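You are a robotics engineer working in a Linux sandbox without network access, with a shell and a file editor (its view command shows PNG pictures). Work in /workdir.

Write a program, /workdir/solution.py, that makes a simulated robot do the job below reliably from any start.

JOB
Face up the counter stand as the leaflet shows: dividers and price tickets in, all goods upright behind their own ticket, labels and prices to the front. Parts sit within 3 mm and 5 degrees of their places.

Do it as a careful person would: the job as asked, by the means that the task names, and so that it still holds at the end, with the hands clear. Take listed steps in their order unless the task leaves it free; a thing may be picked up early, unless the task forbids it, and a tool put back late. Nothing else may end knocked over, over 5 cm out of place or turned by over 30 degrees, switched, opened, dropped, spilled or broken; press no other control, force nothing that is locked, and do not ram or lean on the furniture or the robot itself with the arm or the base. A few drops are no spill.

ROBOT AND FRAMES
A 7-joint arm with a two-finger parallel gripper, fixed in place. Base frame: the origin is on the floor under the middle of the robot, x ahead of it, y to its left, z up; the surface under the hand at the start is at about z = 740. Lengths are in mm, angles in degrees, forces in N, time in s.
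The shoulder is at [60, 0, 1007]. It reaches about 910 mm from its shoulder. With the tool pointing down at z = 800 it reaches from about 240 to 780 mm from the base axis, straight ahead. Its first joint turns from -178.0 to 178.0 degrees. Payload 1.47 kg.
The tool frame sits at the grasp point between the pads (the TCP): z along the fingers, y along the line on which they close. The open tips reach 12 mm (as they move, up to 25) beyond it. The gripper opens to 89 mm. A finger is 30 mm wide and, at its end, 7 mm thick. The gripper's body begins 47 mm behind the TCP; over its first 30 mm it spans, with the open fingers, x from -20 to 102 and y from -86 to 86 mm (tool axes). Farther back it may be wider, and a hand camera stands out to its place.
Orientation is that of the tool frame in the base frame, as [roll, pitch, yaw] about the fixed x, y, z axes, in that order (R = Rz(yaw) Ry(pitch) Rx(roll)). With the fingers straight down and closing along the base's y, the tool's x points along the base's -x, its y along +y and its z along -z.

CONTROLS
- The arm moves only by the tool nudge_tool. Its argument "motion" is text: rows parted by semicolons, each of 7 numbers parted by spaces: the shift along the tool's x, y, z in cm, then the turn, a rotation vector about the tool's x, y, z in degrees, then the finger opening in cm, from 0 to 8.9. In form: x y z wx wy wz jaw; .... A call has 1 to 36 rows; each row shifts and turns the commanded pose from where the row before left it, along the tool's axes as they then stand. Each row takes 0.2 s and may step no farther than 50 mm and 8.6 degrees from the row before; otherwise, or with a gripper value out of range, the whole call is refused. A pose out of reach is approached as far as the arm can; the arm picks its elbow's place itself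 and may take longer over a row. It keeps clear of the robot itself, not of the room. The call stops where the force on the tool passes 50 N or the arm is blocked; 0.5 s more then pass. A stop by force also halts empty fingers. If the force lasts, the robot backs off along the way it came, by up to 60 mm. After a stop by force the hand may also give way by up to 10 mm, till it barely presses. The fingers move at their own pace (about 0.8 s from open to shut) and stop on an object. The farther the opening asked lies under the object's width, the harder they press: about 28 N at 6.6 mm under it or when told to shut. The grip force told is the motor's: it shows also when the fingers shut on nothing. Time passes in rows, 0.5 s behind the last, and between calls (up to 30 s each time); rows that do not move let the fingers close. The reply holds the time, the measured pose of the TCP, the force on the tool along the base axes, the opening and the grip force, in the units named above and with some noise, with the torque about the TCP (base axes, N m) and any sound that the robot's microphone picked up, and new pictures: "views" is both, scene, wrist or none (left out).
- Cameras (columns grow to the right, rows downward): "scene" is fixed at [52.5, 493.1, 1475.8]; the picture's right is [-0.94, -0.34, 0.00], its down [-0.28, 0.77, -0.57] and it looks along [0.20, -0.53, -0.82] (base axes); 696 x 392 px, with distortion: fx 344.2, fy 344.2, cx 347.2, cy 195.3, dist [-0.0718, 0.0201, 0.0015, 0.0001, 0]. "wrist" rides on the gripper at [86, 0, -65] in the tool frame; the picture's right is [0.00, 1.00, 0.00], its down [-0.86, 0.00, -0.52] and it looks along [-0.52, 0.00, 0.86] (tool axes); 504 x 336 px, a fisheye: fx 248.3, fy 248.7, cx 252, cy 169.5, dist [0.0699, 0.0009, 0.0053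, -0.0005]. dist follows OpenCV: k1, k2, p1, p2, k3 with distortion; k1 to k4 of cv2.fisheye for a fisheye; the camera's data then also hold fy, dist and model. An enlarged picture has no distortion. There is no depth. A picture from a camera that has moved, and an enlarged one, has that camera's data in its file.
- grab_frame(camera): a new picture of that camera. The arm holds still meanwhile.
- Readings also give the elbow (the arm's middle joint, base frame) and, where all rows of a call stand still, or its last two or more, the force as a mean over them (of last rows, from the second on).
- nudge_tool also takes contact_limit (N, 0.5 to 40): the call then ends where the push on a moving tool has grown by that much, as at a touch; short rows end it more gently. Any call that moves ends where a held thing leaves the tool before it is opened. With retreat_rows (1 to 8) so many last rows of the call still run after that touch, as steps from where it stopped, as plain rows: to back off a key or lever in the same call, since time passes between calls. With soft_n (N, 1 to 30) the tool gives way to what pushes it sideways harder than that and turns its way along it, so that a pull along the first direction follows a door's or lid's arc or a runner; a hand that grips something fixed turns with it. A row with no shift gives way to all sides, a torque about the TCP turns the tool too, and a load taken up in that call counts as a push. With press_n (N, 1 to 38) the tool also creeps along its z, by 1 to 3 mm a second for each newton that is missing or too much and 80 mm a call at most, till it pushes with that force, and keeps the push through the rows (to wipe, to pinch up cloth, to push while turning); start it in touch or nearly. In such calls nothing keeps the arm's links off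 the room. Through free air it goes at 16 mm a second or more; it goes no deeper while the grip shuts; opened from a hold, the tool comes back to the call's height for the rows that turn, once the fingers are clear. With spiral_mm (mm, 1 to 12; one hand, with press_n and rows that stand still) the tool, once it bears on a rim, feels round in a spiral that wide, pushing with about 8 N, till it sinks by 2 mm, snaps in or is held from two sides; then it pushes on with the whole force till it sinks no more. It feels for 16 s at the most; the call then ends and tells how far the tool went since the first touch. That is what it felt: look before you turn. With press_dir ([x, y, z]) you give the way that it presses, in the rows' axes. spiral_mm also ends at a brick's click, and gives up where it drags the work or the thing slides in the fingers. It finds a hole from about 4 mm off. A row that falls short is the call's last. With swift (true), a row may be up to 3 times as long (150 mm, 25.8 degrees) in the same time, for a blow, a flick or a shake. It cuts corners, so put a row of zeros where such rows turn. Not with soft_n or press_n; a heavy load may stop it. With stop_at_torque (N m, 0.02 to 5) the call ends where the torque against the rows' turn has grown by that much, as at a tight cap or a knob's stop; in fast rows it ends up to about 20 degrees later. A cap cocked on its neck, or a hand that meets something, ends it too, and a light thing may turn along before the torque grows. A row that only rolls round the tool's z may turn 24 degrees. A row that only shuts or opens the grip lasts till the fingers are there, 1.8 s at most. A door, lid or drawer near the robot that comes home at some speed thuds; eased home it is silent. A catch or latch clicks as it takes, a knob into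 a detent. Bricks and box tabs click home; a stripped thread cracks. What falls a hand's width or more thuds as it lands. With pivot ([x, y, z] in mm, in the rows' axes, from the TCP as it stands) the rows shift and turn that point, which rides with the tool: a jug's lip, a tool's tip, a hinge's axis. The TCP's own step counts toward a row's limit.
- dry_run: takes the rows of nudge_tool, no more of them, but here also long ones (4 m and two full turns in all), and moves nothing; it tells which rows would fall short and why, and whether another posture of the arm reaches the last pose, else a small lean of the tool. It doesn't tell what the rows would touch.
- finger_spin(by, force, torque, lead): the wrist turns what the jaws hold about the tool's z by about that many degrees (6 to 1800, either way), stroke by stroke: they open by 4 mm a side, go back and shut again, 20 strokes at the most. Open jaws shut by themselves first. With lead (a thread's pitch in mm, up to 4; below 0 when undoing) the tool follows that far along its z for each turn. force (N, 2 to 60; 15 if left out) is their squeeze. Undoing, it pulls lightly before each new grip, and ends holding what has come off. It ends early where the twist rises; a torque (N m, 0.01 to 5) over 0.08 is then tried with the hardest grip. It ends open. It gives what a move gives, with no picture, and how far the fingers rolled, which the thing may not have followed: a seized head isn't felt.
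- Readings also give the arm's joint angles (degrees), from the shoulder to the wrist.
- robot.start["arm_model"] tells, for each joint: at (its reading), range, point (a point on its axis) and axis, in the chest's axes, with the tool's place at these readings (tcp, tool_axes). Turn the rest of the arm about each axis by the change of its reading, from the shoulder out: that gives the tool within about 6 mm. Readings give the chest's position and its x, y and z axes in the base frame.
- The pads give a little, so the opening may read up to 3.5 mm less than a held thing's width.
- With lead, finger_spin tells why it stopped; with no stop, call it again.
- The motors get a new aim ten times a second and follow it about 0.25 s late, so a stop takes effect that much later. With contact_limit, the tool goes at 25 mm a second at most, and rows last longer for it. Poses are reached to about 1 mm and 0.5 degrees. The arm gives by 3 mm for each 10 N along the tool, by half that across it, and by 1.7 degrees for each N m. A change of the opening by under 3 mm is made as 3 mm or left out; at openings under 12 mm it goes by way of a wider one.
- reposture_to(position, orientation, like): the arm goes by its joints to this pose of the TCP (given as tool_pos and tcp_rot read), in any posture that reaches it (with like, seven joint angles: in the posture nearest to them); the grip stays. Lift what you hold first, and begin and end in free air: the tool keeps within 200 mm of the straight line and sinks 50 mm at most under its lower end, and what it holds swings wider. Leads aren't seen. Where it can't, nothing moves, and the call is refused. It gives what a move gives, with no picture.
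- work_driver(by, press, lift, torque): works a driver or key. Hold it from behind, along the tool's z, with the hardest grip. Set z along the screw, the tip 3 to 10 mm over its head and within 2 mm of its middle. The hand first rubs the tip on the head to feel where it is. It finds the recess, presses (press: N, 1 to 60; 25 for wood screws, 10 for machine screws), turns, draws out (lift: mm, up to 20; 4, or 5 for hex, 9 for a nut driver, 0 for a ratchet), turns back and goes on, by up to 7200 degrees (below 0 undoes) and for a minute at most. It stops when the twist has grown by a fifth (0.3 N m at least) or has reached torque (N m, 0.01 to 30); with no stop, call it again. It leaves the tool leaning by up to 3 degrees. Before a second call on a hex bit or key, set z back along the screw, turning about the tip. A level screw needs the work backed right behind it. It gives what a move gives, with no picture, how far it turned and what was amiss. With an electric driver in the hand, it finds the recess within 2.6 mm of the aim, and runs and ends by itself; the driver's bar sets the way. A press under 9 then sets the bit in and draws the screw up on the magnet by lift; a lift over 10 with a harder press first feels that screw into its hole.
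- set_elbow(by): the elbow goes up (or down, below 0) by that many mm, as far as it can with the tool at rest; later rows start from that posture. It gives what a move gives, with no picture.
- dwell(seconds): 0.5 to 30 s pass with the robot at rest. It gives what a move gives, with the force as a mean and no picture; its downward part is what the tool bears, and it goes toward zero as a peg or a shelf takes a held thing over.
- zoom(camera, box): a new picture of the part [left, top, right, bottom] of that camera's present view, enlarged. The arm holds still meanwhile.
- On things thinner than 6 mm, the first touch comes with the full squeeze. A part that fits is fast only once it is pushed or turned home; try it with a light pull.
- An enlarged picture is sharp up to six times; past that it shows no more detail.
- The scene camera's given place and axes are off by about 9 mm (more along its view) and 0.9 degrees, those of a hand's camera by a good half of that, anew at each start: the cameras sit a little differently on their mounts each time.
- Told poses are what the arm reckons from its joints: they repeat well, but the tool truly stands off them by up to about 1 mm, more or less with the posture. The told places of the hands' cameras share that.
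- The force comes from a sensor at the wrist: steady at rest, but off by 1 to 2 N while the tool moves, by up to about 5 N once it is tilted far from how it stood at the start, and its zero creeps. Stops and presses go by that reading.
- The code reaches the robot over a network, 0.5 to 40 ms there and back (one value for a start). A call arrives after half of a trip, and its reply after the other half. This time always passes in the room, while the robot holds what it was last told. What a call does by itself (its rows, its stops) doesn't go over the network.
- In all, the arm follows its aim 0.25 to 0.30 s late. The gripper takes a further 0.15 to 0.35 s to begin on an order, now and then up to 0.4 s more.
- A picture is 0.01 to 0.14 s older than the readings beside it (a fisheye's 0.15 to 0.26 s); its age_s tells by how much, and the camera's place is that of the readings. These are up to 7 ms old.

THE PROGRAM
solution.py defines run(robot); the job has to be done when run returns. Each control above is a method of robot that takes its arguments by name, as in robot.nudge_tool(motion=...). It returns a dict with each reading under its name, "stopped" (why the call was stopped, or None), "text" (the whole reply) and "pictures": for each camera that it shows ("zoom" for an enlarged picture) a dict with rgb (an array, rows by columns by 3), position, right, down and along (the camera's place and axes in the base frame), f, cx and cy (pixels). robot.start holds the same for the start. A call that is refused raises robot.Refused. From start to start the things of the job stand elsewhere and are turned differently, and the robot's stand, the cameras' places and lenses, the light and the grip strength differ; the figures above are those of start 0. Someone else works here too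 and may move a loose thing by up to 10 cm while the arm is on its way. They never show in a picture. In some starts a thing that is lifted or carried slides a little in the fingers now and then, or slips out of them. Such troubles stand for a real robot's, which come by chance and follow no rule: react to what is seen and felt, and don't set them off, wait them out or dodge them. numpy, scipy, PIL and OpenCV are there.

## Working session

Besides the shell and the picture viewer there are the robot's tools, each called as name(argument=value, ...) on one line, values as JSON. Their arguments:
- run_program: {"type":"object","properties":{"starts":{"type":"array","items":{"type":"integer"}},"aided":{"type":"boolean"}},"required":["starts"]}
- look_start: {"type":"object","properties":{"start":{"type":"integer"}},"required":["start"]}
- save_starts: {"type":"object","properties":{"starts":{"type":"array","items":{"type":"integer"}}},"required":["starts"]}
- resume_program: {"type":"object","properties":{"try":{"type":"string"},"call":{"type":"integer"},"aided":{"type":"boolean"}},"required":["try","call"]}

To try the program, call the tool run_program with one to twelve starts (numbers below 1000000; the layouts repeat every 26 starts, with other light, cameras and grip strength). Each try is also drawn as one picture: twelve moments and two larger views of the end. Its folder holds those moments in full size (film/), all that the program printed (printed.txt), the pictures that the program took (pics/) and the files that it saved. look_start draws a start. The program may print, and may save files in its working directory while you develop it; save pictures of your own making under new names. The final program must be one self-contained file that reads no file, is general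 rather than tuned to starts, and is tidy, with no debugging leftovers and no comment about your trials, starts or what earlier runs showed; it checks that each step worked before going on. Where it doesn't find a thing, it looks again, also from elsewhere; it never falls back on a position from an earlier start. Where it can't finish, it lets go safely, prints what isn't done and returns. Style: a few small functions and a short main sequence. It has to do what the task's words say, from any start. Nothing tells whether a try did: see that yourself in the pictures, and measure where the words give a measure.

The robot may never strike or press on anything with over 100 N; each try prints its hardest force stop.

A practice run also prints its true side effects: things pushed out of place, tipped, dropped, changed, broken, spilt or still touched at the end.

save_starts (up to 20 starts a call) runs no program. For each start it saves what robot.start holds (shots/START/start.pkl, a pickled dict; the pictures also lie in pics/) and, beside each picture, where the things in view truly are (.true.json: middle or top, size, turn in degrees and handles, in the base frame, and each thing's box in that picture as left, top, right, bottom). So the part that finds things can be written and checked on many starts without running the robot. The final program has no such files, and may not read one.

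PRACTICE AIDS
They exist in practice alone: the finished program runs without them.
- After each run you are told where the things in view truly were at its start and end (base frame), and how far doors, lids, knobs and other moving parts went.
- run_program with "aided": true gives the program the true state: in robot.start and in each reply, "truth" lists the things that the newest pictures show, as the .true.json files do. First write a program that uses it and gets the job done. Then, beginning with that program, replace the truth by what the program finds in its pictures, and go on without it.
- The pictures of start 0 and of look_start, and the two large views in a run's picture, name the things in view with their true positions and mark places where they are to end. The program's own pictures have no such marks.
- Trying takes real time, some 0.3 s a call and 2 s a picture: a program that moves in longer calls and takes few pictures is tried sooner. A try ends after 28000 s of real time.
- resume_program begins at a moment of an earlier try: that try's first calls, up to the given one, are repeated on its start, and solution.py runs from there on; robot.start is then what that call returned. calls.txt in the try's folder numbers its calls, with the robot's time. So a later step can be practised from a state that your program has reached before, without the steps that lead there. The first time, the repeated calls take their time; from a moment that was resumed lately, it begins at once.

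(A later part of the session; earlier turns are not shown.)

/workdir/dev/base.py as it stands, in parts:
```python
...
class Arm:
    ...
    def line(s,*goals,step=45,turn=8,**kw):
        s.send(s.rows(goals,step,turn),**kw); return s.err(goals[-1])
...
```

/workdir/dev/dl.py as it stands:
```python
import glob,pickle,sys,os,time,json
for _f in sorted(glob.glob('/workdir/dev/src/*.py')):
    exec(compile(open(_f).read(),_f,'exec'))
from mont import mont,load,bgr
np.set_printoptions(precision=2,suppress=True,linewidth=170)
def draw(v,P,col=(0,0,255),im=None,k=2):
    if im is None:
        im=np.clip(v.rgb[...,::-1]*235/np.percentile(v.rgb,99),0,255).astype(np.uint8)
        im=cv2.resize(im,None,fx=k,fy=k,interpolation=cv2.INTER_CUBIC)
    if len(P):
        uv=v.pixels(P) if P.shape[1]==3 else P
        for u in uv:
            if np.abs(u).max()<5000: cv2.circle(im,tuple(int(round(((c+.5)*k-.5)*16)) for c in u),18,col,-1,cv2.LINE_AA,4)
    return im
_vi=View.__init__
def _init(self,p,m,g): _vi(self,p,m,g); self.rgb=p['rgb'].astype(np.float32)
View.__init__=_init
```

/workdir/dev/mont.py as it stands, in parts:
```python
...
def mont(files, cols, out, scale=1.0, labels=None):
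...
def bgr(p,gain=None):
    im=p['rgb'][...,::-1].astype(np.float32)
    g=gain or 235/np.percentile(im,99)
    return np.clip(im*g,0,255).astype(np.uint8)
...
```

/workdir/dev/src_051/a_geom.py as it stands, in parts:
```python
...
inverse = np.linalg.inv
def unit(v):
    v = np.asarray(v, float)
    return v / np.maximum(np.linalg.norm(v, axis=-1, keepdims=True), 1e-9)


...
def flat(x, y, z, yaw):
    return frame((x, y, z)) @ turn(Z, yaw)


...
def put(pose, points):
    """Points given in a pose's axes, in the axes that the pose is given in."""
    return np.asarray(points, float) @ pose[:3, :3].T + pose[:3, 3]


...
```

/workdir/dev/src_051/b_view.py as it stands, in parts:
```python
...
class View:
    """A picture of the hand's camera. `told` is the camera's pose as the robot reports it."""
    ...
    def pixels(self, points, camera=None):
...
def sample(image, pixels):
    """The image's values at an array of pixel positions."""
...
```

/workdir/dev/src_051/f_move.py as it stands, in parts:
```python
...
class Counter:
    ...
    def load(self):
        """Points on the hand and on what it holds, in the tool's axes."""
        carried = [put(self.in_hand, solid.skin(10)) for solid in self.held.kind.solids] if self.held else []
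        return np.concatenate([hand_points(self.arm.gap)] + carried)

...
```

run_program(starts=[262,263,260,213,267,271], aided=true)

```text
start 262: the program ran to its end; ended at 1040 s after 699 calls; force stops 0; side effects: none; picture: runs/053_start262/film.png
truly, at the start (base frame, mm): counter stand middle [512.0, 554.0, 802.0], turned 31.0 degrees; lane divider middle [268.0, 431.0, 787.0], turned 45.0 degrees; lane divider middle [293.0, 456.0, 787.0], turned 45.0 degrees; lane divider middle [319.0, 482.0, 787.0], turned 45.0 degrees; soy sauce price ticket middle [450.0, 342.0, 764.0], turned -45.0 degrees; small soy sauce bottle middle [156.0, 651.0, 767.0], turned 45.0 degrees; small soy sauce bottle middle [674.0, 274.0, 819.0], turned 123.0 degrees; vinegar price ticket middle [356.0, 351.0, 764.0], turned -45.0 degrees; small vinegar bottle middle [223.0, 725.0, 819.0], turned -120.0 degrees; small vinegar bottle middle [597.0, 210.0, 767.0], turned -137.0 degrees; sugar price ticket middle [408.0, 299.0, 764.0], turned -45.0 degrees; small sugar jar middle [282.0, 665.0, 795.0], turned 15.0 degrees; small sugar jar middle [617.0, 335.0, 795.0], turned 173.0 degrees; salt price ticket middle [398.0, 394.0, 764.0], turned -45.0 degrees; small salt jar middle [163.0, 784.0, 795.0], turned 85.0 degrees; small salt jar middle [731.0, 212.0, 795.0], turned -102.0 degrees
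truly, at the end (base frame, mm): counter stand middle [480.0, 583.0, 802.0], turned 7.0 degrees; lane divider middle [411.0, 580.0, 794.0], turned 7.0 degrees; lane divider middle [479.0, 589.0, 794.0], turned 7.0 degrees; lane divider middle [340.0, 503.0, 784.0], turned 44.0 degrees; soy sauce price ticket middle [464.0, 409.0, 741.0], turned -31.0 degrees; small soy sauce bottle middle [156.0, 651.0, 767.0], turned 45.0 degrees; vinegar price ticket middle [456.0, 506.0, 765.0], turned 7.0 degrees; small vinegar bottle middle [223.0, 725.0, 819.0], turned -120.0 degrees; small vinegar bottle middle [597.0, 210.0, 767.0], turned -137.0 degrees; sugar price ticket middle [522.0, 514.0, 765.0], turned 6.0 degrees; small sugar jar middle [282.0, 665.0, 795.0], turned 15.0 degrees; small sugar jar middle [617.0, 335.0, 795.0], turned 173.0 degrees; salt price ticket middle [590.0, 522.0, 765.0], turned 7.0 degrees; small salt jar middle [163.0, 784.0, 795.0], turned 85.0 degrees; slotted block middle [344.0, 400.0, 750.0], turned -46.0 degrees; blue goods tray middle [637.0, 240.0, 746.0], turned -47.0 degrees
divider 3: the place is out of reach
divider 3: dropped divider
divider 3: the divider slipped out
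divider 3: dropped divider
divider 3: the divider slipped out
divider 3: the divider is not where it was
divider 3: no divider was found
divider 1: dropped divider
divider 1: the divider slipped out
sugar ticket: dropped sugar ticket
sugar ticket: the sugar ticket slipped out
vinegar ticket: dropped vinegar ticket
vinegar ticket: the vinegar ticket slipped out
soy sauce ticket: dropped soy sauce ticket
soy sauce ticket: the soy sauce ticket slipped out
soy sauce ticket: a move was stopped: the held thing left the tool; the commanded pose is now the measured one
soy sauce ticket: the soy sauce ticket is not where it was
soy sauce ticket: no soy sauce ticket was found
undone ['divider 3', 'soy sauce ticket']

start 263: the program ran to its end; ended at 1000 s after 689 calls; force stops 0; side effects: none; picture: runs/053_start263/film.png
truly, at the start (base frame, mm): counter stand middle [317.0, 503.0, 802.0], turned -40.0 degrees; lane divider middle [94.0, 413.0, 787.0], turned 42.0 degrees; lane divider middle [121.0, 437.0, 787.0], turned 42.0 degrees; lane divider middle [148.0, 461.0, 787.0], turned 42.0 degrees; soy sauce price ticket middle [272.0, 314.0, 764.0], turned -48.0 degrees; small soy sauce bottle middle [-21.0, 615.0, 767.0], turned 45.0 degrees; small soy sauce bottle middle [491.0, 244.0, 819.0], turned 125.0 degrees; vinegar price ticket middle [178.0, 329.0, 764.0], turned -48.0 degrees; small vinegar bottle middle [46.0, 689.0, 819.0], turned -120.0 degrees; small vinegar bottle middle [417.0, 177.0, 767.0], turned -135.0 degrees; sugar price ticket middle [227.0, 274.0, 764.0], turned -48.0 degrees; small sugar jar middle [105.0, 630.0, 795.0], turned 15.0 degrees; small sugar jar middle [432.0, 303.0, 795.0], turned 175.0 degrees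; salt price ticket middle [222.0, 369.0, 764.0], turned -48.0 degrees; small salt jar middle [-13.0, 749.0, 795.0], turned 85.0 degrees; small salt jar middle [551.0, 185.0, 795.0], turned -100.0 degrees
truly, at the end (base frame, mm): counter stand middle [317.0, 503.0, 802.0], turned -40.0 degrees; lane divider middle [373.0, 464.0, 794.0], turned -40.0 degrees; lane divider middle [321.0, 507.0, 794.0], turned -40.0 degrees; lane divider middle [268.0, 551.0, 794.0], turned -40.0 degrees; soy sauce price ticket middle [315.0, 334.0, 741.0], turned -52.0 degrees; small soy sauce bottle middle [-21.0, 615.0, 767.0], turned 45.0 degrees; small soy sauce bottle middle [491.0, 244.0, 819.0], turned 125.0 degrees; vinegar price ticket middle [244.0, 468.0, 765.0], turned -41.0 degrees; small vinegar bottle middle [46.0, 689.0, 819.0], turned -120.0 degrees; small vinegar bottle middle [417.0, 177.0, 767.0], turned -135.0 degrees; sugar price ticket middle [295.0, 425.0, 765.0], turned -40.0 degrees; small sugar jar middle [105.0, 630.0, 795.0], turned 15.0 degrees; small sugar jar middle [432.0, 303.0, 795.0], turned 175.0 degrees; salt price ticket middle [347.0, 381.0, 765.0], turned -40.0 degrees; small salt jar middle [-13.0, 749.0, 795.0], turned 85.0 degrees; small salt jar middle [551.0, 185.0, 795.0], turned -100.0 degrees
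divider 1: dropped divider
divider 1: the divider slipped out
divider 1: dropped divider
divider 1: the divider slipped out
soy sauce ticket: dropped soy sauce ticket
soy sauce ticket: the soy sauce ticket slipped out
soy sauce ticket: the soy sauce ticket is not where it was
soy sauce ticket: no soy sauce ticket was found
vinegar ticket: dropped vinegar ticket
vinegar ticket: the vinegar ticket slipped out
sugar ticket: dropped sugar ticket
sugar ticket: the sugar ticket slipped out
salt ticket: dropped salt ticket
salt ticket: the salt ticket slipped out
salt ticket: the salt ticket slipped out
undone ['soy sauce ticket']

start 260: the program ran to its end; ended at 1010 s after 674 calls; force stops 0; side effects: none; picture: runs/053_start260/film.png
truly, at the start (base frame, mm): counter stand middle [510.0, 126.0, 802.0], turned -88.0 degrees; lane divider middle [291.0, 218.0, 787.0], turned 4.0 degrees; lane divider middle [327.0, 221.0, 787.0], turned 4.0 degrees; lane divider middle [363.0, 224.0, 787.0], turned 4.0 degrees; soy sauce price ticket middle [372.0, 32.0, 764.0], turned -86.0 degrees; small soy sauce bottle middle [370.0, 450.0, 767.0], turned 0.0 degrees; small soy sauce bottle middle [470.0, -175.0, 819.0], turned 80.0 degrees; vinegar price ticket middle [306.0, 101.0, 764.0], turned -86.0 degrees; small vinegar bottle middle [470.0, 455.0, 819.0], turned -165.0 degrees; small vinegar bottle middle [370.0, -170.0, 767.0], turned -180.0 degrees; sugar price ticket middle [312.0, 27.0, 764.0], turned -86.0 degrees; small sugar jar middle [470.0, 371.0, 795.0], turned -30.0 degrees; small sugar jar middle [470.0, -91.0, 795.0], turned 130.0 degrees; salt price ticket middle [366.0, 106.0, 764.0], turned -86.0 degrees; small salt jar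 middle [470.0, 539.0, 795.0], turned 40.0 degrees; small salt jar middle [496.0, -262.0, 795.0], turned -86.0 degrees
truly, at the end (base frame, mm): counter stand middle [510.0, 126.0, 802.0], turned -88.0 degrees; lane divider middle [519.0, 58.0, 794.0], turned -88.0 degrees; lane divider middle [517.0, 126.0, 794.0], turned -88.0 degrees; lane divider middle [514.0, 194.0, 794.0], turned -88.0 degrees; soy sauce price ticket middle [433.0, 225.0, 765.0], turned -88.0 degrees; small soy sauce bottle middle [370.0, 450.0, 767.0], turned 0.0 degrees; small soy sauce bottle middle [470.0, -175.0, 819.0], turned 80.0 degrees; vinegar price ticket middle [307.0, 145.0, 787.0], turned -38.0 degrees; small vinegar bottle middle [470.0, 455.0, 819.0], turned -165.0 degrees; small vinegar bottle middle [370.0, -170.0, 767.0], turned -180.0 degrees; sugar price ticket middle [438.0, 90.0, 765.0], turned -89.0 degrees; small sugar jar middle [470.0, 371.0, 795.0], turned -30.0 degrees; small sugar jar middle [470.0, -91.0, 795.0], turned 130.0 degrees; salt price ticket middle [441.0, 22.0, 765.0], turned -88.0 degrees; small salt jar middle [470.0, 539.0, 795.0], turned 40.0 degrees; small salt jar middle [496.0, -262.0, 795.0], turned -86.0 degrees
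divider 1: dropped divider
divider 1: the divider slipped out
divider 3: dropped divider
divider 3: the divider slipped out
soy sauce ticket: dropped soy sauce ticket
soy sauce ticket: the soy sauce ticket slipped out
vinegar ticket: dropped vinegar ticket
vinegar ticket: the vinegar ticket slipped out
vinegar ticket: the vinegar ticket is not where it was
vinegar ticket: no vinegar ticket was found
undone ['vinegar ticket']

start 213: the program ran to its end; ended at 1036 s after 681 calls; force stops 0; side effects: none; picture: runs/053_start213/film.png
truly, at the start (base frame, mm): counter stand middle [312.0, 484.0, 802.0], turned -40.0 degrees; lane divider middle [97.0, 404.0, 787.0], turned 47.0 degrees; lane divider middle [122.0, 431.0, 787.0], turned 47.0 degrees; lane divider middle [146.0, 457.0, 787.0], turned 47.0 degrees; soy sauce price ticket middle [283.0, 323.0, 764.0], turned -43.0 degrees; small soy sauce bottle middle [-21.0, 615.0, 767.0], turned 45.0 degrees; small soy sauce bottle middle [491.0, 244.0, 819.0], turned 125.0 degrees; vinegar price ticket middle [188.0, 329.0, 764.0], turned -43.0 degrees; small vinegar bottle middle [46.0, 689.0, 819.0], turned -120.0 degrees; small vinegar bottle middle [417.0, 177.0, 767.0], turned -135.0 degrees; sugar price ticket middle [243.0, 279.0, 764.0], turned -43.0 degrees; small sugar jar middle [105.0, 630.0, 795.0], turned 15.0 degrees; small sugar jar middle [432.0, 303.0, 795.0], turned 175.0 degrees; salt price ticket middle [229.0, 373.0, 764.0], turned -43.0 degrees; small salt jar middle [551.0, 185.0, 795.0], turned -100.0 degrees; blue goods tray middle [456.0, 209.0, 746.0], turned -45.0 degrees
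truly, at the end (base frame, mm): counter stand middle [312.0, 484.0, 802.0], turned -40.0 degrees; lane divider middle [368.0, 445.0, 794.0], turned -40.0 degrees; lane divider middle [316.0, 489.0, 794.0], turned -40.0 degrees; lane divider middle [263.0, 532.0, 794.0], turned -40.0 degrees; soy sauce price ticket middle [187.0, 493.0, 765.0], turned -40.0 degrees; small soy sauce bottle middle [-21.0, 615.0, 767.0], turned 45.0 degrees; small soy sauce bottle middle [491.0, 244.0, 819.0], turned 125.0 degrees; vinegar price ticket middle [238.0, 450.0, 765.0], turned -40.0 degrees; small vinegar bottle middle [46.0, 689.0, 819.0], turned -120.0 degrees; small vinegar bottle middle [417.0, 177.0, 767.0], turned -135.0 degrees; sugar price ticket middle [291.0, 406.0, 765.0], turned -39.0 degrees; small sugar jar middle [105.0, 630.0, 795.0], turned 15.0 degrees; small sugar jar middle [432.0, 303.0, 795.0], turned 175.0 degrees; salt price ticket middle [343.0, 363.0, 765.0], turned -40.0 degrees; small salt jar middle [-13.0, 749.0, 795.0], turned 85.0 degrees; small salt jar middle [551.0, 185.0, 795.0], turned -100.0 degrees
divider 1: dropped divider
divider 1: the divider slipped out
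divider 2: dropped divider
divider 2: the divider slipped out
divider 3: dropped divider
divider 3: the divider slipped out
soy sauce ticket: dropped soy sauce ticket
soy sauce ticket: the soy sauce ticket slipped out
vinegar ticket: dropped vinegar ticket
vinegar ticket: the vinegar ticket slipped out
vinegar ticket: the vinegar ticket is not where it was
sugar ticket: the sugar ticket is not where it was
sugar ticket: the sugar ticket met something on its way in
sugar ticket: the sugar ticket met something on its way in
sugar ticket: the sugar ticket met something on its way in
sugar ticket: the sugar ticket met something on its way in
sugar ticket: the sugar ticket met something on its way in
sugar ticket: the sugar ticket met something on its way in
salt ticket: dropped salt ticket
salt ticket: the salt ticket slipped out
undone []

start 267: the program ran to its end; ended at 778 s after 506 calls; force stops 0; side effects: none; picture: runs/053_start267/film.png
truly, at the start (base frame, mm): counter stand middle [384.0, 428.0, 802.0], turned -32.0 degrees; lane divider middle [162.0, 325.0, 787.0], turned 45.0 degrees; lane divider middle [187.0, 350.0, 787.0], turned 45.0 degrees; lane divider middle [213.0, 375.0, 787.0], turned 45.0 degrees; soy sauce price ticket middle [344.0, 235.0, 764.0], turned -45.0 degrees; small soy sauce bottle middle [50.0, 544.0, 767.0], turned 45.0 degrees; small soy sauce bottle middle [562.0, 173.0, 819.0], turned 125.0 degrees; vinegar price ticket middle [250.0, 245.0, 764.0], turned -45.0 degrees; small vinegar bottle middle [117.0, 619.0, 819.0], turned -120.0 degrees; small vinegar bottle middle [488.0, 106.0, 767.0], turned -135.0 degrees; sugar price ticket middle [302.0, 193.0, 764.0], turned -45.0 degrees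; small sugar jar middle [176.0, 559.0, 795.0], turned 15.0 degrees; small sugar jar middle [503.0, 233.0, 795.0], turned 175.0 degrees; salt price ticket middle [292.0, 288.0, 764.0], turned -45.0 degrees; small salt jar middle [57.0, 678.0, 795.0], turned 85.0 degrees; small salt jar middle [636.0, 103.0, 795.0], turned 37.0 degrees
truly, at the end (base frame, mm): counter stand middle [384.0, 428.0, 802.0], turned -32.0 degrees; lane divider middle [329.0, 469.0, 794.0], turned -32.0 degrees; lane divider middle [387.0, 433.0, 794.0], turned -32.0 degrees; lane divider middle [445.0, 398.0, 794.0], turned -32.0 degrees; soy sauce price ticket middle [258.0, 419.0, 765.0], turned -31.0 degrees; small soy sauce bottle middle [50.0, 544.0, 767.0], turned 45.0 degrees; small soy sauce bottle middle [562.0, 173.0, 819.0], turned 125.0 degrees; vinegar price ticket middle [315.0, 384.0, 765.0], turned -32.0 degrees; small vinegar bottle middle [117.0, 619.0, 819.0], turned -120.0 degrees; small vinegar bottle middle [488.0, 106.0, 767.0], turned -135.0 degrees; sugar price ticket middle [373.0, 348.0, 765.0], turned -32.0 degrees; small sugar jar middle [176.0, 559.0, 795.0], turned 15.0 degrees; small sugar jar middle [503.0, 233.0, 795.0], turned 175.0 degrees; salt price ticket middle [431.0, 313.0, 765.0], turned -31.0 degrees; small salt jar middle [57.0, 678.0, 795.0], turned 85.0 degrees; small salt jar middle [636.0, 103.0, 795.0], turned 37.0 degrees
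divider 3: dropped divider
divider 3: the divider slipped out
divider 3: dropped divider
divider 3: the divider slipped out
divider 1: dropped divider
divider 1: the divider slipped out
salt ticket: dropped salt ticket
salt ticket: the salt ticket slipped out
salt ticket: the salt ticket met something on its way in
soy sauce ticket: dropped soy sauce ticket
soy sauce ticket: the soy sauce ticket slipped out
vinegar ticket: dropped vinegar ticket
vinegar ticket: the vinegar ticket slipped out
undone []

start 271: the program ran to its end; ended at 797 s after 529 calls; force stops 0; side effects: fu divider0 on the floor; picture: runs/053_start271/film.png
truly, at the start (base frame, mm): counter stand middle [404.0, 472.0, 802.0], turned -60.0 degrees; lane divider middle [197.0, 360.0, 787.0], turned 45.0 degrees; lane divider middle [223.0, 385.0, 787.0], turned 45.0 degrees; lane divider middle [248.0, 411.0, 787.0], turned 45.0 degrees; soy sauce price ticket middle [380.0, 271.0, 764.0], turned -45.0 degrees; small soy sauce bottle middle [85.0, 580.0, 767.0], turned 45.0 degrees; small soy sauce bottle middle [597.0, 209.0, 819.0], turned 125.0 degrees; vinegar price ticket middle [285.0, 281.0, 764.0], turned -45.0 degrees; small vinegar bottle middle [152.0, 654.0, 819.0], turned -120.0 degrees; small vinegar bottle middle [523.0, 141.0, 767.0], turned -135.0 degrees; sugar price ticket middle [337.0, 228.0, 764.0], turned -45.0 degrees; small sugar jar middle [211.0, 595.0, 795.0], turned 15.0 degrees; small sugar jar middle [538.0, 268.0, 795.0], turned 175.0 degrees; salt price ticket middle [327.0, 323.0, 764.0], turned -45.0 degrees; small salt jar middle [93.0, 713.0, 795.0], turned 85.0 degrees; small salt jar middle [711.0, 99.0, 791.0], turned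 -115.0 degrees
truly, at the end (base frame, mm): counter stand middle [404.0, 472.0, 802.0], turned -60.0 degrees; lane divider middle [409.0, 475.0, 794.0], turned -60.0 degrees; lane divider middle [375.0, 533.0, 794.0], turned -60.0 degrees; soy sauce price ticket middle [290.0, 524.0, 765.0], turned -61.0 degrees; small soy sauce bottle middle [85.0, 580.0, 767.0], turned 45.0 degrees; small soy sauce bottle middle [597.0, 209.0, 819.0], turned 125.0 degrees; vinegar price ticket middle [323.0, 465.0, 765.0], turned -60.0 degrees; small vinegar bottle middle [152.0, 654.0, 819.0], turned -120.0 degrees; small vinegar bottle middle [523.0, 141.0, 767.0], turned -135.0 degrees; sugar price ticket middle [357.0, 406.0, 765.0], turned -60.0 degrees; small sugar jar middle [211.0, 595.0, 795.0], turned 15.0 degrees; small sugar jar middle [538.0, 268.0, 795.0], turned 175.0 degrees; salt price ticket middle [390.0, 347.0, 765.0], turned -60.0 degrees; small salt jar middle [93.0, 713.0, 795.0], turned 85.0 degrees; small salt jar middle [711.0, 99.0, 791.0], turned -115.0 degrees; slotted block middle [277.0, 333.0, 750.0], turned -45.0 degrees
divider 2: dropped divider
divider 2: the divider slipped out
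divider 3: dropped divider
divider 3: the divider slipped out
divider 3: the divider is not where it was
divider 3: no divider was found
sugar ticket: dropped sugar ticket
sugar ticket: the sugar ticket slipped out
salt ticket: dropped salt ticket
salt ticket: the salt ticket slipped out
undone ['divider 3']
```

```bash
cd /workdir; for s in 262 260; do echo == $s; awk '/DROP/{n++} {if (n>=N0 && n<=N1) print}' N0=$([ $s = 262 ] && echo 2 || echo 4) N1=$([ $s = 262 ] && echo 2 || echo 4) runs/053_start$s/log.txt | cut -c1-190 | head -24; done; echo == 213; grep -A60 "inspect the sugar" runs/053_start213/log.txt | cut -c1-200 | head -50
```

```text
== 262
   205 #119  p24   !! DROP divider
   205 #119  p24   !! leave dropped divider 
   211 #125  p25     measure divider False 0.29 0.41 0.41  err [-33.2  -0.3   3.2] yaw -0.2 tilt 0.0/54
   218 #130  p26     measure divider False 0.04 0.14 0.43  err [-33.2  -0.3   3.2] yaw -0.2 tilt 0.0/54
   218 #130  p26   !! inspect the divider is not where it was 0.04 0.14 0.43
   244 #146  p30     measure divider False 0.12 0.33 0.33  err [26.7 -3.3  0.5] yaw 178.1 tilt 0.0/0
   248 #149  p31     measure divider False 0.17 0.21 0.29  err [26.7 -3.3  0.5] yaw 178.1 tilt 0.0/0
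   248 #149  p31   !! inspect the divider is not where it was 0.17 0.21 0.29
   251 #152  p32     measure divider False 0.17 0.29 0.27  err [-14.9  16.    3.5] yaw -171.7 tilt 0.0/54
   256 #156  p33     measure divider False 0.19 0.25 0.26  err [-14.9  16.    3.5] yaw -171.7 tilt 0.0/54
   256 #156  p33   !! inspect the divider is not where it was 0.19 0.25 0.26
   262 #160  p34     measure divider False 0.06 0.23 0.28  err [-10.1  39.9   3.5] yaw -164.8 tilt 0.0/54
   268 #164  p35     measure divider False 0.15 0.17 0.26  err [-10.1  39.9   3.5] yaw -164.8 tilt 0.0/54
   268 #164  p35   !! inspect the divider is not where it was 0.15 0.17 0.26
   291 #180  p39     measure divider False 0.13 0.13 0.15  err [-10.9 -14.3   3.5] yaw -163.1 tilt 0.0/54
   296 #184  p40     measure divider False 0.09 0.22 0.26  err [-10.9 -14.3   3.5] yaw -163.1 tilt 0.0/54
   296 #184  p40   !! inspect the divider is not where it was 0.09 0.22 0.26
   324 #205  p46     measure divider False 0.14 0.12 0.12  err [-58.7 591.7   0.5] yaw 177.3 tilt 0.0/0
   330 #209  p47     measure divider False 0.13 0.00 0.00  err [-58.7 591.7   0.5] yaw 177.3 tilt 0.0/0
   330 #209  p47   !! inspect the divider is not where it was 0.13 0.00 0.00
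   336 #213  p48     measure divider False 0.23 0.37 0.39  err [-91.7 647.3   0.5] yaw 158.7 tilt 0.0/0
   337 #215  p49     measure divider False 0.19 0.46 0.49  err [-91.7 647.3   0.5] yaw 158.7 tilt 0.0/0
   337 #215  p49   !! inspect the divider is not where it was 0.19 0.46 0.49
   339 #217  p50     measure divider False 0.38 0.37 0.41  err [-120.6  629.3    0.5] yaw 164.2 tilt 0.0/0
== 260
   496 #317  p66   !! DROP vinegar ticket
   496 #317  p66   !! leave dropped vinegar ticket 
   499 #320  p67     measure vinegar ticket False 0.37 0.79 0.80  err [-30.4  29.6 -23. ] yaw 49.3 tilt 0.0/90
   505 #324  p68     measure vinegar ticket True 0.18 0.47 0.71  err [-32.3  10.4 -21.9] yaw 42.4 tilt 14.0/90
   510 #328  p69     measure vinegar ticket False 0.38 0.39 0.49  err [-32.3  10.4 -21.9] yaw 42.4 tilt 14.0/90
   510 #328  p69   !! inspect the vinegar ticket is not where it was 0.38 0.39 0.49
   555 #357  p73     measure vinegar ticket False 0.24 0.29 0.39  err [ 77.  -86.8 -23. ] yaw -130.4 tilt 0.0/90
   562 #363  p74     measure vinegar ticket False 0.36 0.60 0.60  err [ 77.  -86.8 -23. ] yaw -130.4 tilt 0.0/90
   562 #363  p74   !! inspect the vinegar ticket is not where it was 0.36 0.60 0.60
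   569 #368  p75     measure vinegar ticket False 0.19 0.64 0.67  err [ 79.  -52.2 -23. ] yaw -130.3 tilt 0.0/90
   578 #375  p76     measure vinegar ticket False 0.34 0.33 0.40  err [ 79.  -52.2 -23. ] yaw -130.3 tilt 0.0/90
   578 #375  p76   !! inspect the vinegar ticket is not where it was 0.34 0.33 0.40
   590 #384  p77     measure vinegar ticket True 0.73 0.78 0.82  err [-39.6  -4.1 -23. ] yaw 139.5 tilt 0.0/90
   599 #391  p78     measure vinegar ticket False 0.11 0.24 0.24  err [-39.6  -4.1 -23. ] yaw 139.5 tilt 0.0/90
   611 #399  p79     measure vinegar ticket True 0.59 0.55 0.61 0.36 0.43 0.41 0.30 0.33 0.41 0.38  err [-38.6  -5.  -22. ] yaw 139.4 tilt 7.1/90
   622 #407  p80     measure vinegar ticket False 0.23 0.26 0.22  err [-38.6  -5.  -22. ] yaw 139.4 tilt 7.1/90
   622 #407  p80   !! inspect the vinegar ticket is not where it was 0.23 0.26 0.22
   628 #412  p81     measure vinegar ticket False 0.13 0.07 0.09  err [-124.2   42.1  -23. ] yaw -135.9 tilt 0.0/90
   639 #419  p82     measure vinegar ticket False 0.40 0.32 0.45  err [-124.2   42.1  -23. ] yaw -135.9 tilt 0.0/90
   639 #419  p82   !! inspect the vinegar ticket is not where it was 0.40 0.32 0.45
   675 #444  p86     measure vinegar ticket False 0.38 0.49 0.47  err [ 68.2 -66.4 -23. ] yaw -130.5 tilt 0.0/90
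   683 #451  p87     measure vinegar ticket False 0.41 0.30 0.41  err [ 68.2 -66.4 -23. ] yaw -130.5 tilt 0.0/90
   683 #451  p87   !! inspect the vinegar ticket is not where it was 0.41 0.30 0.41
   692 #458  p88     measure vinegar ticket False 0.42 0.28 0.28  err [ 26.1 -51.  -23. ] yaw -130.5 tilt 0.0/90
== 213
   687 #456  p92   !! inspect the sugar ticket is not where it was 0.64 0.45
   716 #474  p96     measure sugar ticket True 0.62 1.00 1.00  err [ 4.4  0.9 -3.6] yaw -176.7 tilt 5.7/12
   722 #478  p97     measure sugar ticket True 0.59 1.00 1.00 0.60 0.54 0.56 0.66 0.59 0.54 0.46  err [-1.  -0.8 -0.3] yaw -179.3 tilt 14.6/12
   722 #478  p97     measure sugar ticket True 0.80 0.84 0.87 0.64 0.59 0.50 0.39 0.49 0.61 0.54 faced err [-1.  -0.8 -0.3] yaw 0.5 tilt 14.6/12
   722 #478  p97   SEARCHED sugar ticket [(array([240., 277., 764.]), np.True_)]
   733 #484  p98     measure sugar ticket True 0.86 0.88 0.81  err [-1.4 -1.2 -0.3] yaw 0.4 tilt 14.6/12
   738 #488  p99     measure sugar ticket True 1.00 1.00 1.00 0.69 0.80 0.82 0.73 0.76 0.67 0.64  err [-0.  -0.3 -0.2] yaw 0.5 tilt 11.5/12
   738 #488  p99     measure sugar ticket True 1.00 1.00 1.00 0.78 0.78 0.80 0.68 0.79 0.66 0.62 faced err [-0.1 -0.3 -0.2] yaw 0.5 tilt 11.5/12
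   738 #488  p99   PLAN sugar ticket direct lean 20 side -90 tipz 26
   747 #494  p100    measure sugar ticket True 1.00 1.00 1.00 0.98 1.00 0.98 0.68 0.82 0.96 0.65 faced err [-0.  -0.3 -0.3] yaw 0.6 tilt 11.5/12
   752 #496  p100    lower 0.0 off [0.4 0.3 0.1] [-0.1 -0.2 -0.2] F [ 0.1 -0.2  0.2] 
   754 #498  p101    held 0.76 gap 2.9 slid [-2.2 -0.2  0.6 -0.   0.3  0. ] err [-0.2  1.6 -0.1] yaw -0.3 tilt 11.5/11
   757 #501  p102    held 0.72 gap 2.9 slid [-1.9 -0.   1.2  0.   0.4  0.2] err [-0.1  1.8 -1. ] yaw -0.3 tilt 11.5/11
   764 #506  p103    held 0.74 gap 2.9 slid [-2.1 -0.4  0.9 -0.1  0.6  0.3] err [ 0.4  2.  -0.3] yaw 0.2 tilt 0.3/1
   764 #506  p103    stand 0.61 err [-1.1  0.4  0.5] yaw 0.3 tilt 0.0/0
   772 #508  p103    lower 0.0 off [-0.2 -0.5 -0.4] [-0.1  0.3 -0.3] F [ 0.1  0.  -0.4] 
   772 #509  p104    held 0.73 gap 2.9 slid [-2.3 -0.2  0.7 -0.1  0.9  0.4] err [-0.3  1.3 -0.1] yaw -0.4 tilt 0.6/1
   772 #509  p104    stand 0.46 err [-0.8  0.9  0.5] yaw 0.6 tilt 0.0/0
   774 #510  p104    lower 8.5 off [-3.8  0.3 -7.7] [ 0.2  0.2 -0. ] F [ 0.4 -0.3  0.6] stopped in row 6: the force on the tool changed by as much a
   774 #510  p104  !! leave the sugar ticket met something on its way in 
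   780 #514  p105    held 0.65 gap 2.9 slid [-2.1 -0.5  1.  -0.1  0.8  0.5] err [ 0.1  1.  -1. ] yaw -0.5 tilt 0.2/1
   780 #514  p105    stand 0.61 err [-1.5  0.6  0.5] yaw 0.3 tilt 0.0/0
   788 #516  p105    lower 0.0 off [ 0.  -0.4  0.8] [ 0.1  0.1 -0.3] F [ 0.2  0.  -0.2] 
   788 #517  p106    held 0.84 gap 2.9 slid [-2.3 -0.6  0.8 -0.5  1.   0.8] err [ 0.5  1.9 -1.2] yaw -0.7 tilt 0.4/1
   788 #517  p106    stand 0.47 err [-1.9  0.8  0.5] yaw 0.4 tilt 0.0/0
   790 #518  p106    lower 9.7 off [-2.8  0.5 -9.3] [ 0.  -0.1  0.1] F [ 0.4 -0.4  0.8] stopped in row 6: the force on the tool changed by as much a
   790 #518  p106  !! leave the sugar ticket met something on its way in 
   796 #522  p107    held 0.73 gap 2.9 slid [-2.3 -1.1  0.7 -0.6  1.   1. ] err [ 0.5  1.4 -0.6] yaw -0.8 tilt 0.2/1
   796 #522  p107    stand 0.58 err [-1.5  0.5  0.5] yaw 0.3 tilt 0.0/0
   804 #524  p107    lower 0.0 off [-0.4  0.1 -0. ] [0.1 0.1 0. ] F [ 0.4 -0.1 -0.2] 
   804 #525  p108    held 0.78 gap 2.9 slid [-2.3 -0.7  0.5 -0.7  0.8  1.1] err [-0.1  1.4 -0.4] yaw -0.9 tilt 0.1/1
   804 #525  p108    stand 0.49 err [-1.7  0.7  0.5] yaw 0.4 tilt 0.0/0
   805 #526  p108    lower 9.9 off [-3.2 -0.4 -9.3] [-0.1 -0.  -0.2] F [ 0.5 -0.3  0.6] stopped in row 5: the force on the tool changed by as much a
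   805 #526  p108  !! leave the sugar ticket met something on its way in 
   811 #530  p109    held 0.87 gap 2.9 slid [-2.1 -1.   0.8 -0.7  1.   1.2] err [ 0.2  1.8 -0.9] yaw -0.4 tilt 0.2/1
   811 #530  p109    stand 0.58 err [-1.4  0.6  0.5] yaw 0.3 tilt 0.0/0
   819 #532  p109    lower 0.0 off [ 0.4 -0.3 -0.6] [ 0.1 -0.3  0.2] F [ 0.4  0.  -0.2] 
   819 #533  p110    held 0.84 gap 2.9 slid [-2.4 -1.   0.8 -0.8  1.7  1.1] err [ 0.5  1.7 -1.2] yaw -0.9 tilt 0.5/1
   819 #533  p110    stand 0.50 err [-2.1  0.8  0.5] yaw 0.6 tilt 0.0/0
   821 #534  p110    lower 9.7 off [-4.   0.1 -8.8] [ 0.2  0.1 -0.1] F [ 0.4 -0.1  0.1] stopped in row 5: the force on the tool changed by as much a
   821 #534  p110  !! leave the sugar ticket met something on its way in 
   824 #537  p111    held 0.67 gap 2.9 slid [-2.2 -1.   0.8 -0.6  1.6  1.4] err [ 0.1  0.9 -1.1] yaw -0.7 tilt 0.4/1
   834 #542  p111    lower 11.0 off [-4.2  2.1 -9.9] [0.2 0.1 0.1] F [ 0.1 -0.4  0.8] stopped in row 10: the force on the tool changed by as much 
   838 #544  p111  PUT_BACK None
   843 #549  p112    measure sugar ticket True 1.00 0.95 0.95  err [-0.1 -0.7 -0.3] yaw 0.6 tilt 11.5/12
   849 #555  p113    measure sugar ticket True 1.00 1.00 1.00 0.76 0.87 0.86 0.71 0.77 0.81 0.55  err [-1.2  0.1 -0. ] yaw 0.5 tilt 14.7/12
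   849 #555  p113    measure sugar ticket True 1.00 1.00 1.00 0.79 0.85 0.83 0.71 0.75 0.79 0.63 faced err [-1.1  0.1 -0.1] yaw 0.4 tilt 14.7/12
   849 #555  p113  PLAN sugar ticket direct lean 10 side -90 tipz 23
   857 #561  p114    measure sugar ticket True 0.92 1.00 1.00 0.84 1.00 1.00 0.71 0.84 0.79 0.69 faced err [-0.1 -0.  -0.7] yaw 0.5 tilt 12.5/12
   862 #563  p114    lower 0.0 off [-0.3 -0.2  0.1] [ 0.3 -0.1 -0. ] F [0.2 0.1 0.2] 
```

```bash
cd /workdir; for d in runs/0[345]*; do [ -f $d/log.txt ] || continue; grep -q "DROP" $d/log.txt && continue; n=$(grep -c PLAN $d/log.txt); [ $n -lt 10 ] && continue; echo -n "${d#runs/} $n: "; grep -h "slipped out\|left the tool\|was found\|slid too" $d/printed.txt | sed 's/a move was stopped.*/LEFT/; s/: the .* slipped out/:out/; s/: the .* slid too.*/:slid/' | head -5 | tr '\n' ';'; echo; done | awk -F': ' '{t++; if ($2!="") print} END{print t}'
```

```text
032_start52 21: sugar ticket:out;front sugar jar:out;
032_start53 20: back sugar jar: LEFT;back sugar jar:out;
032_start61 70: divider 2:slid;divider 3: no divider was found;sugar ticket:out;back salt jar: LEFT;front soy sauce bottle: LEFT;
032_start62 18: back sugar jar: LEFT;
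036_start86 21: divider 2:slid;
039_start2 21: back sugar jar:slid;
039_start73 20: back vinegar bottle:out;
039_start78 18: salt ticket: LEFT;
039_start98 18: front sugar jar:out;
042_start110 20: soy sauce ticket:slid;
042_start2 33: back salt jar: LEFT;front sugar jar:out;
042_start73 20: back sugar jar:slid;
043_start12 18: back vinegar bottle:out;
045_start9 22: front sugar jar:slid;front sugar jar:out;
048_start213 20: vinegar ticket:slid;vinegar ticket: LEFT;vinegar ticket:out;
048_start216 19: front salt jar:out;
048_start233 18: front sugar jar:out;
050_start0 18: back vinegar bottle:slid;
050_start14 18: divider 3:out;
051_start262 21: vinegar ticket: LEFT;
051_start263 30: soy sauce ticket: LEFT;soy sauce ticket: no soy sauce ticket was found;soy sauce ticket:out;soy sauce ticket:out;soy sauce ticket:out;
051_start268 19: front sugar jar: LEFT;
051_start270 20: divider 3:slid;soy sauce ticket:out;
55
```

```bash
cd /workdir; grep -n -A8 "left the tool" runs/053_start262/log.txt | cut -c1-170 | head -14; grep -n -A5 "left the tool" runs/051_start263/log.txt | cut -c1-170 | head -8; cd dev; python - <<'EOF'
from dl import *
L=load(53,262)
i=[i for i,p in enumerate(L) if p['truth'] and any('soy sauce price' in t['name'] and t['tilt']>45 for t in p['truth'])][:8]; print(i)
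print([t for t in L[i[0]]['truth'] if 'soy sauce price' in t['name'] or 'block' in t['name']])
L2=load(51,263)
mont([bgr(L[k]) for k in i[:3]]+[bgr(L2[k]) for k in (42,43,44)],3,'a.png',1,i[:3]+[42,43,44])
EOF
```

```text
184:   878 #586  p121  STOP reposture_to the held thing left the tool; the commanded pose is now the measured one
185-   878 #586  p121  SOUND heard: thud
186:   878 #586  p121  !! leave a move was stopped: the held thing left the tool; the commanded pose is now the measured one 
187-   911 #607  p125    measure soy sauce ticket False 0.30 0.31 0.44  err [ 19.2 -29.9  23. ] yaw -164.6 tilt 0.0/90
188-   918 #612  p126    measure soy sauce ticket False 0.01 0.02 0.02  err [ 19.2 -29.9  23. ] yaw -164.6 tilt 0.0/90
189-   918 #612  p126  !! inspect the soy sauce ticket is not where it was 0.01 0.02 0.02
190-   924 #616  p127    measure soy sauce ticket False 0.39 0.27 0.16  err [-1.6 -3.2 23. ] yaw 179.9 tilt 0.0/90
191-   930 #620  p128    measure soy sauce ticket False 0.01 0.23 0.34  err [-1.6 -3.2 23. ] yaw 179.9 tilt 0.0/90
192-   930 #620  p128  !! inspect the soy sauce ticket is not where it was 0.01 0.23 0.34
193-   938 #625  p129    measure soy sauce ticket False 0.28 0.31 0.25  err [ -4.6 -24.   23. ] yaw 179.1 tilt 0.0/90
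194-   942 #629  p130    measure soy sauce ticket False 0.10 0.65 0.65  err [ -4.6 -24.   23. ] yaw 179.1 tilt 0.0/90
54:   280 #176  p41   STOP reposture_to the held thing left the tool; the commanded pose is now the measured one
55-   280 #176  p41   SOUND heard: thud
56:   280 #176  p41   !! leave a move was stopped: the held thing left the tool; the commanded pose is now the measured one 
57-   311 #196  p45     measure soy sauce ticket False 0.12 0.37 0.37  err [  1.9 -23.7  23. ] yaw 0.6 tilt 0.0/90
58-   315 #200  p46     measure soy sauce ticket False 0.12 0.12 0.12  err [  1.9 -23.7  23. ] yaw 0.6 tilt 0.0/90
59-   315 #200  p46   !! inspect the soy sauce ticket is not where it was 0.12 0.12 0.12
60-   320 #204  p47     measure soy sauce ticket True 0.43 0.82 0.86  err [18.5  2.5 21.6] yaw 10.8 tilt 11.1/90
61-   320 #204  p47     measure soy sauce ticket True 0.71 0.73 0.71 faced err [18.5  2.5 21.6] yaw 10.8 tilt 11.1/90
[122, 123, 124, 125, 126, 127, 128, 129]
[{'name': 'soy sauce price ticket', 'centre': [464.0, 409.0, 741.0], 'size': [52.0, 3.0, 38.0], 'yaw': -31.0, 'tilt': 90, 'foot_top_z': [740.0, 743.0]}]
```

View /workdir/dev/a.png

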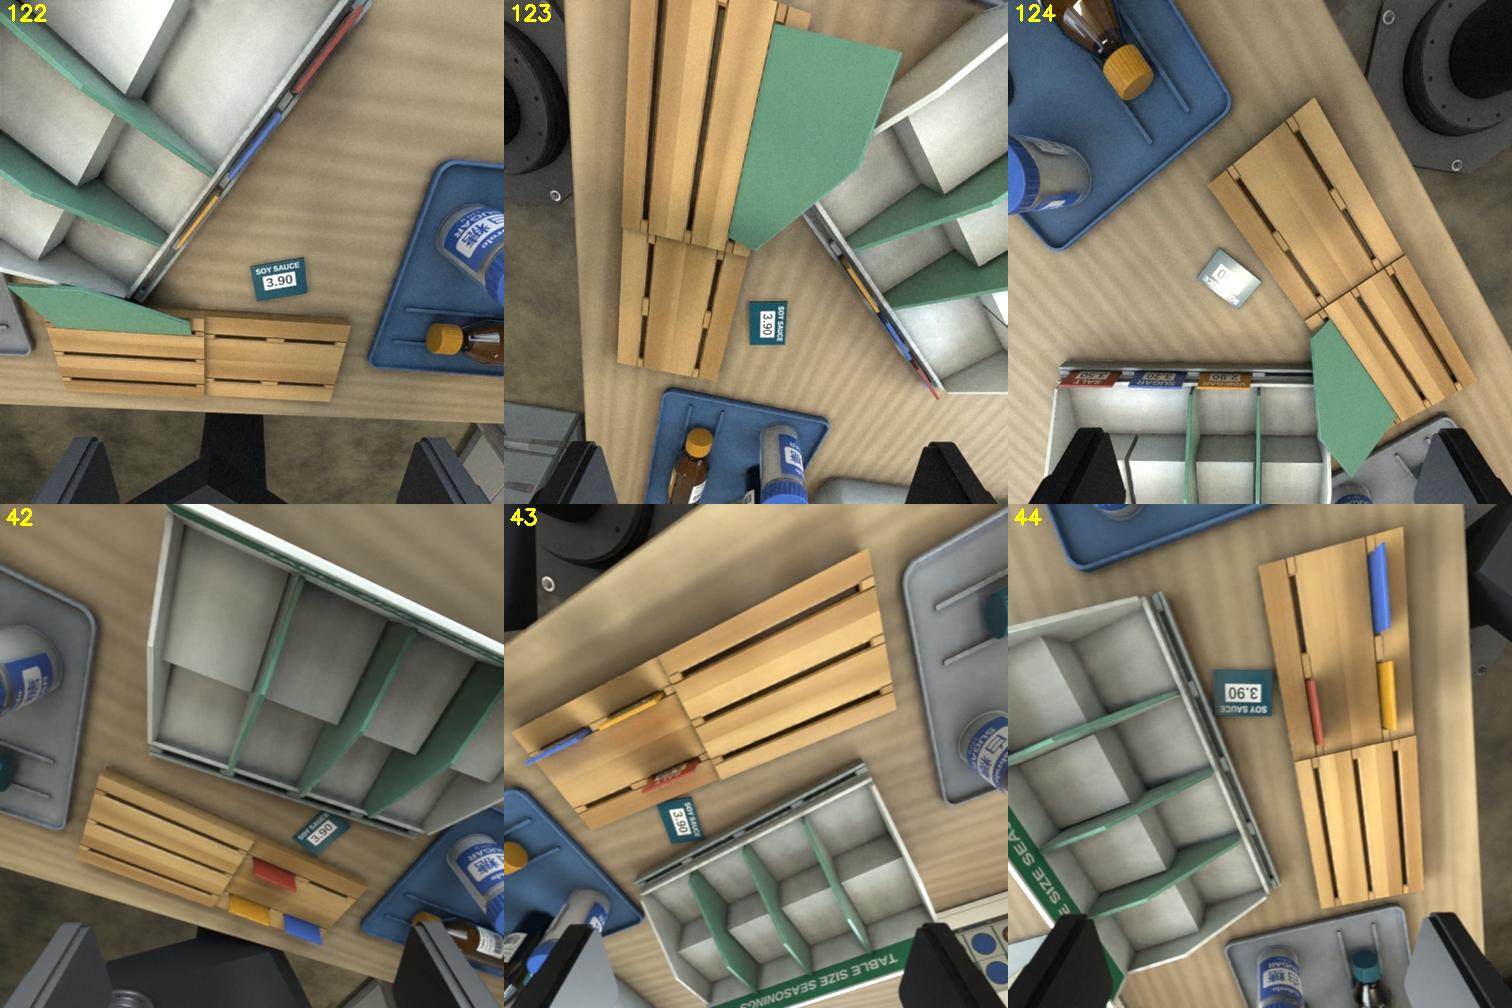

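```bash
cd /workdir/dev; cp -r src src_053; cat > t_un.py <<'EOF'
from t_yaw import *
acc={}
for s in (260,264,266,267,269):
    L=load(51,s)
    for i in range(len(L)):
        for name,pose,held,faced in L[i].get('fits',[])[-1:]:
            if 'ticket' in name and faced and not held and L[i]['calls'][0]['name']=='measure':
                v=View(L[i],L[0]['mount'],round(L[i]['gap']))
                if unit(put(inverse(pose),v.eye))[0]<0.45: continue
                y,z=np.meshgrid(np.arange(-30,30,.125),np.arange(40,0,-.125)); P=np.dstack([1.5+0*y,y,z])
                im=sample(v.rgb,v.pixels(put(pose,P))); acc.setdefault(name,[]).append(im/im[112:230,115:365].mean())
ims=[np.clip(np.mean(a,0)[...,::-1]*150,0,255).astype(np.uint8) for a in acc.values()]
for im in ims:
    for z in range(0,41,5): cv2.line(im,(0,(40-z)*8),(12,(40-z)*8),(0,0,0))
    for y in range(-30,31,5): cv2.line(im,((y+30)*8,0),((y+30)*8,8),(0,0,0))
mont(ims,2,'a.png',1,[str(len(a)) for a in acc.values()])
EOF
python t_un.py
```

```text
(no output)
```

View /workdir/dev/a.png

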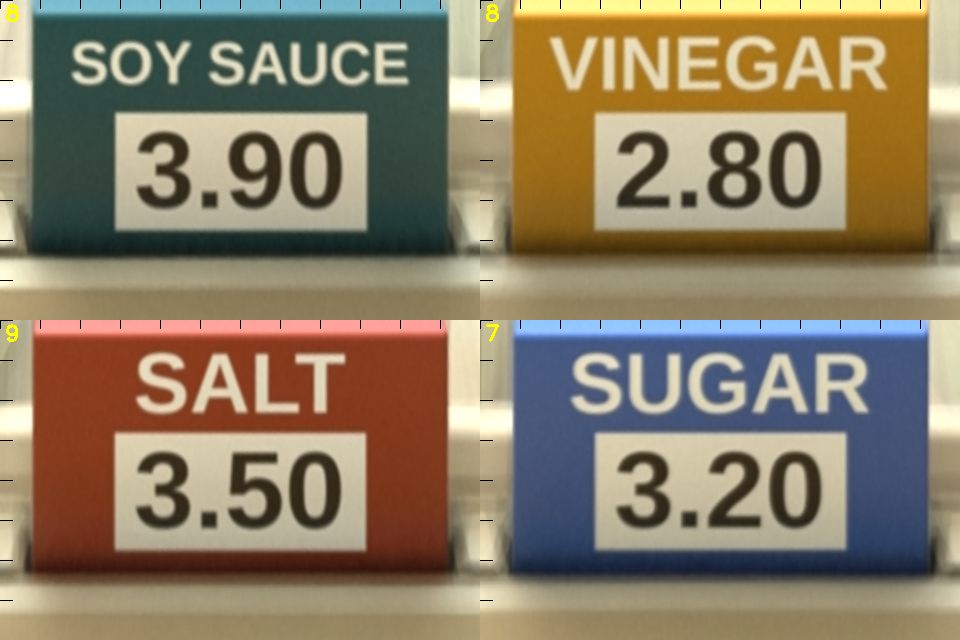

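```bash
cd /workdir/dev; python - <<'EOF'
from dl import *
seen=set()
for r,s in ((53,262),(53,271),(51,263),(51,260)):
    L=load(r,s)
    for p in L[:20]:
        for t in p['truth'] or []:
            k=(s,t['name'],tuple(t['size']),tuple(np.round(np.array(t['centre'])/20)))
            if ('block' in t['name'] or 'rack' in t['name']) and k not in seen: seen.add(k); print(s,t)
# rectified top view of the racks
L=load(51,263); v=View(L[44],L[0]['mount'],89); T=L[10]['truth']
D=[np.array(t['centre']) for t in L[0]['truth']+L[3]['truth']+L[10]['truth'] if 'divider' in t['name']]; P=flat(121,437,755.5,42)
x,y=np.meshgrid(np.arange(-80,80,.25),np.arange(100,-260,-.25)); ims=[]
for i in (44,43):
    v=View(L[i],L[0]['mount'],89); im=sample(v.rgb,v.pixels(put(P,np.dstack([x,y,0*x])))); im=np.clip(im[...,::-1],0,255).astype(np.uint8).copy()
    for a in range(-80,81,10): cv2.line(im,((a+80)*4,0),((a+80)*4,8 if a else 20),(0,0,255))
    for a in range(-260,101,10): cv2.line(im,(0,(100-a)*4),(8 if a%50 else 20,(100-a)*4),(0,0,255))
    ims.append(np.rot90(im).copy())
cv2.imwrite('a.png',np.vstack(ims))
EOF
```

```text
(no output)
```

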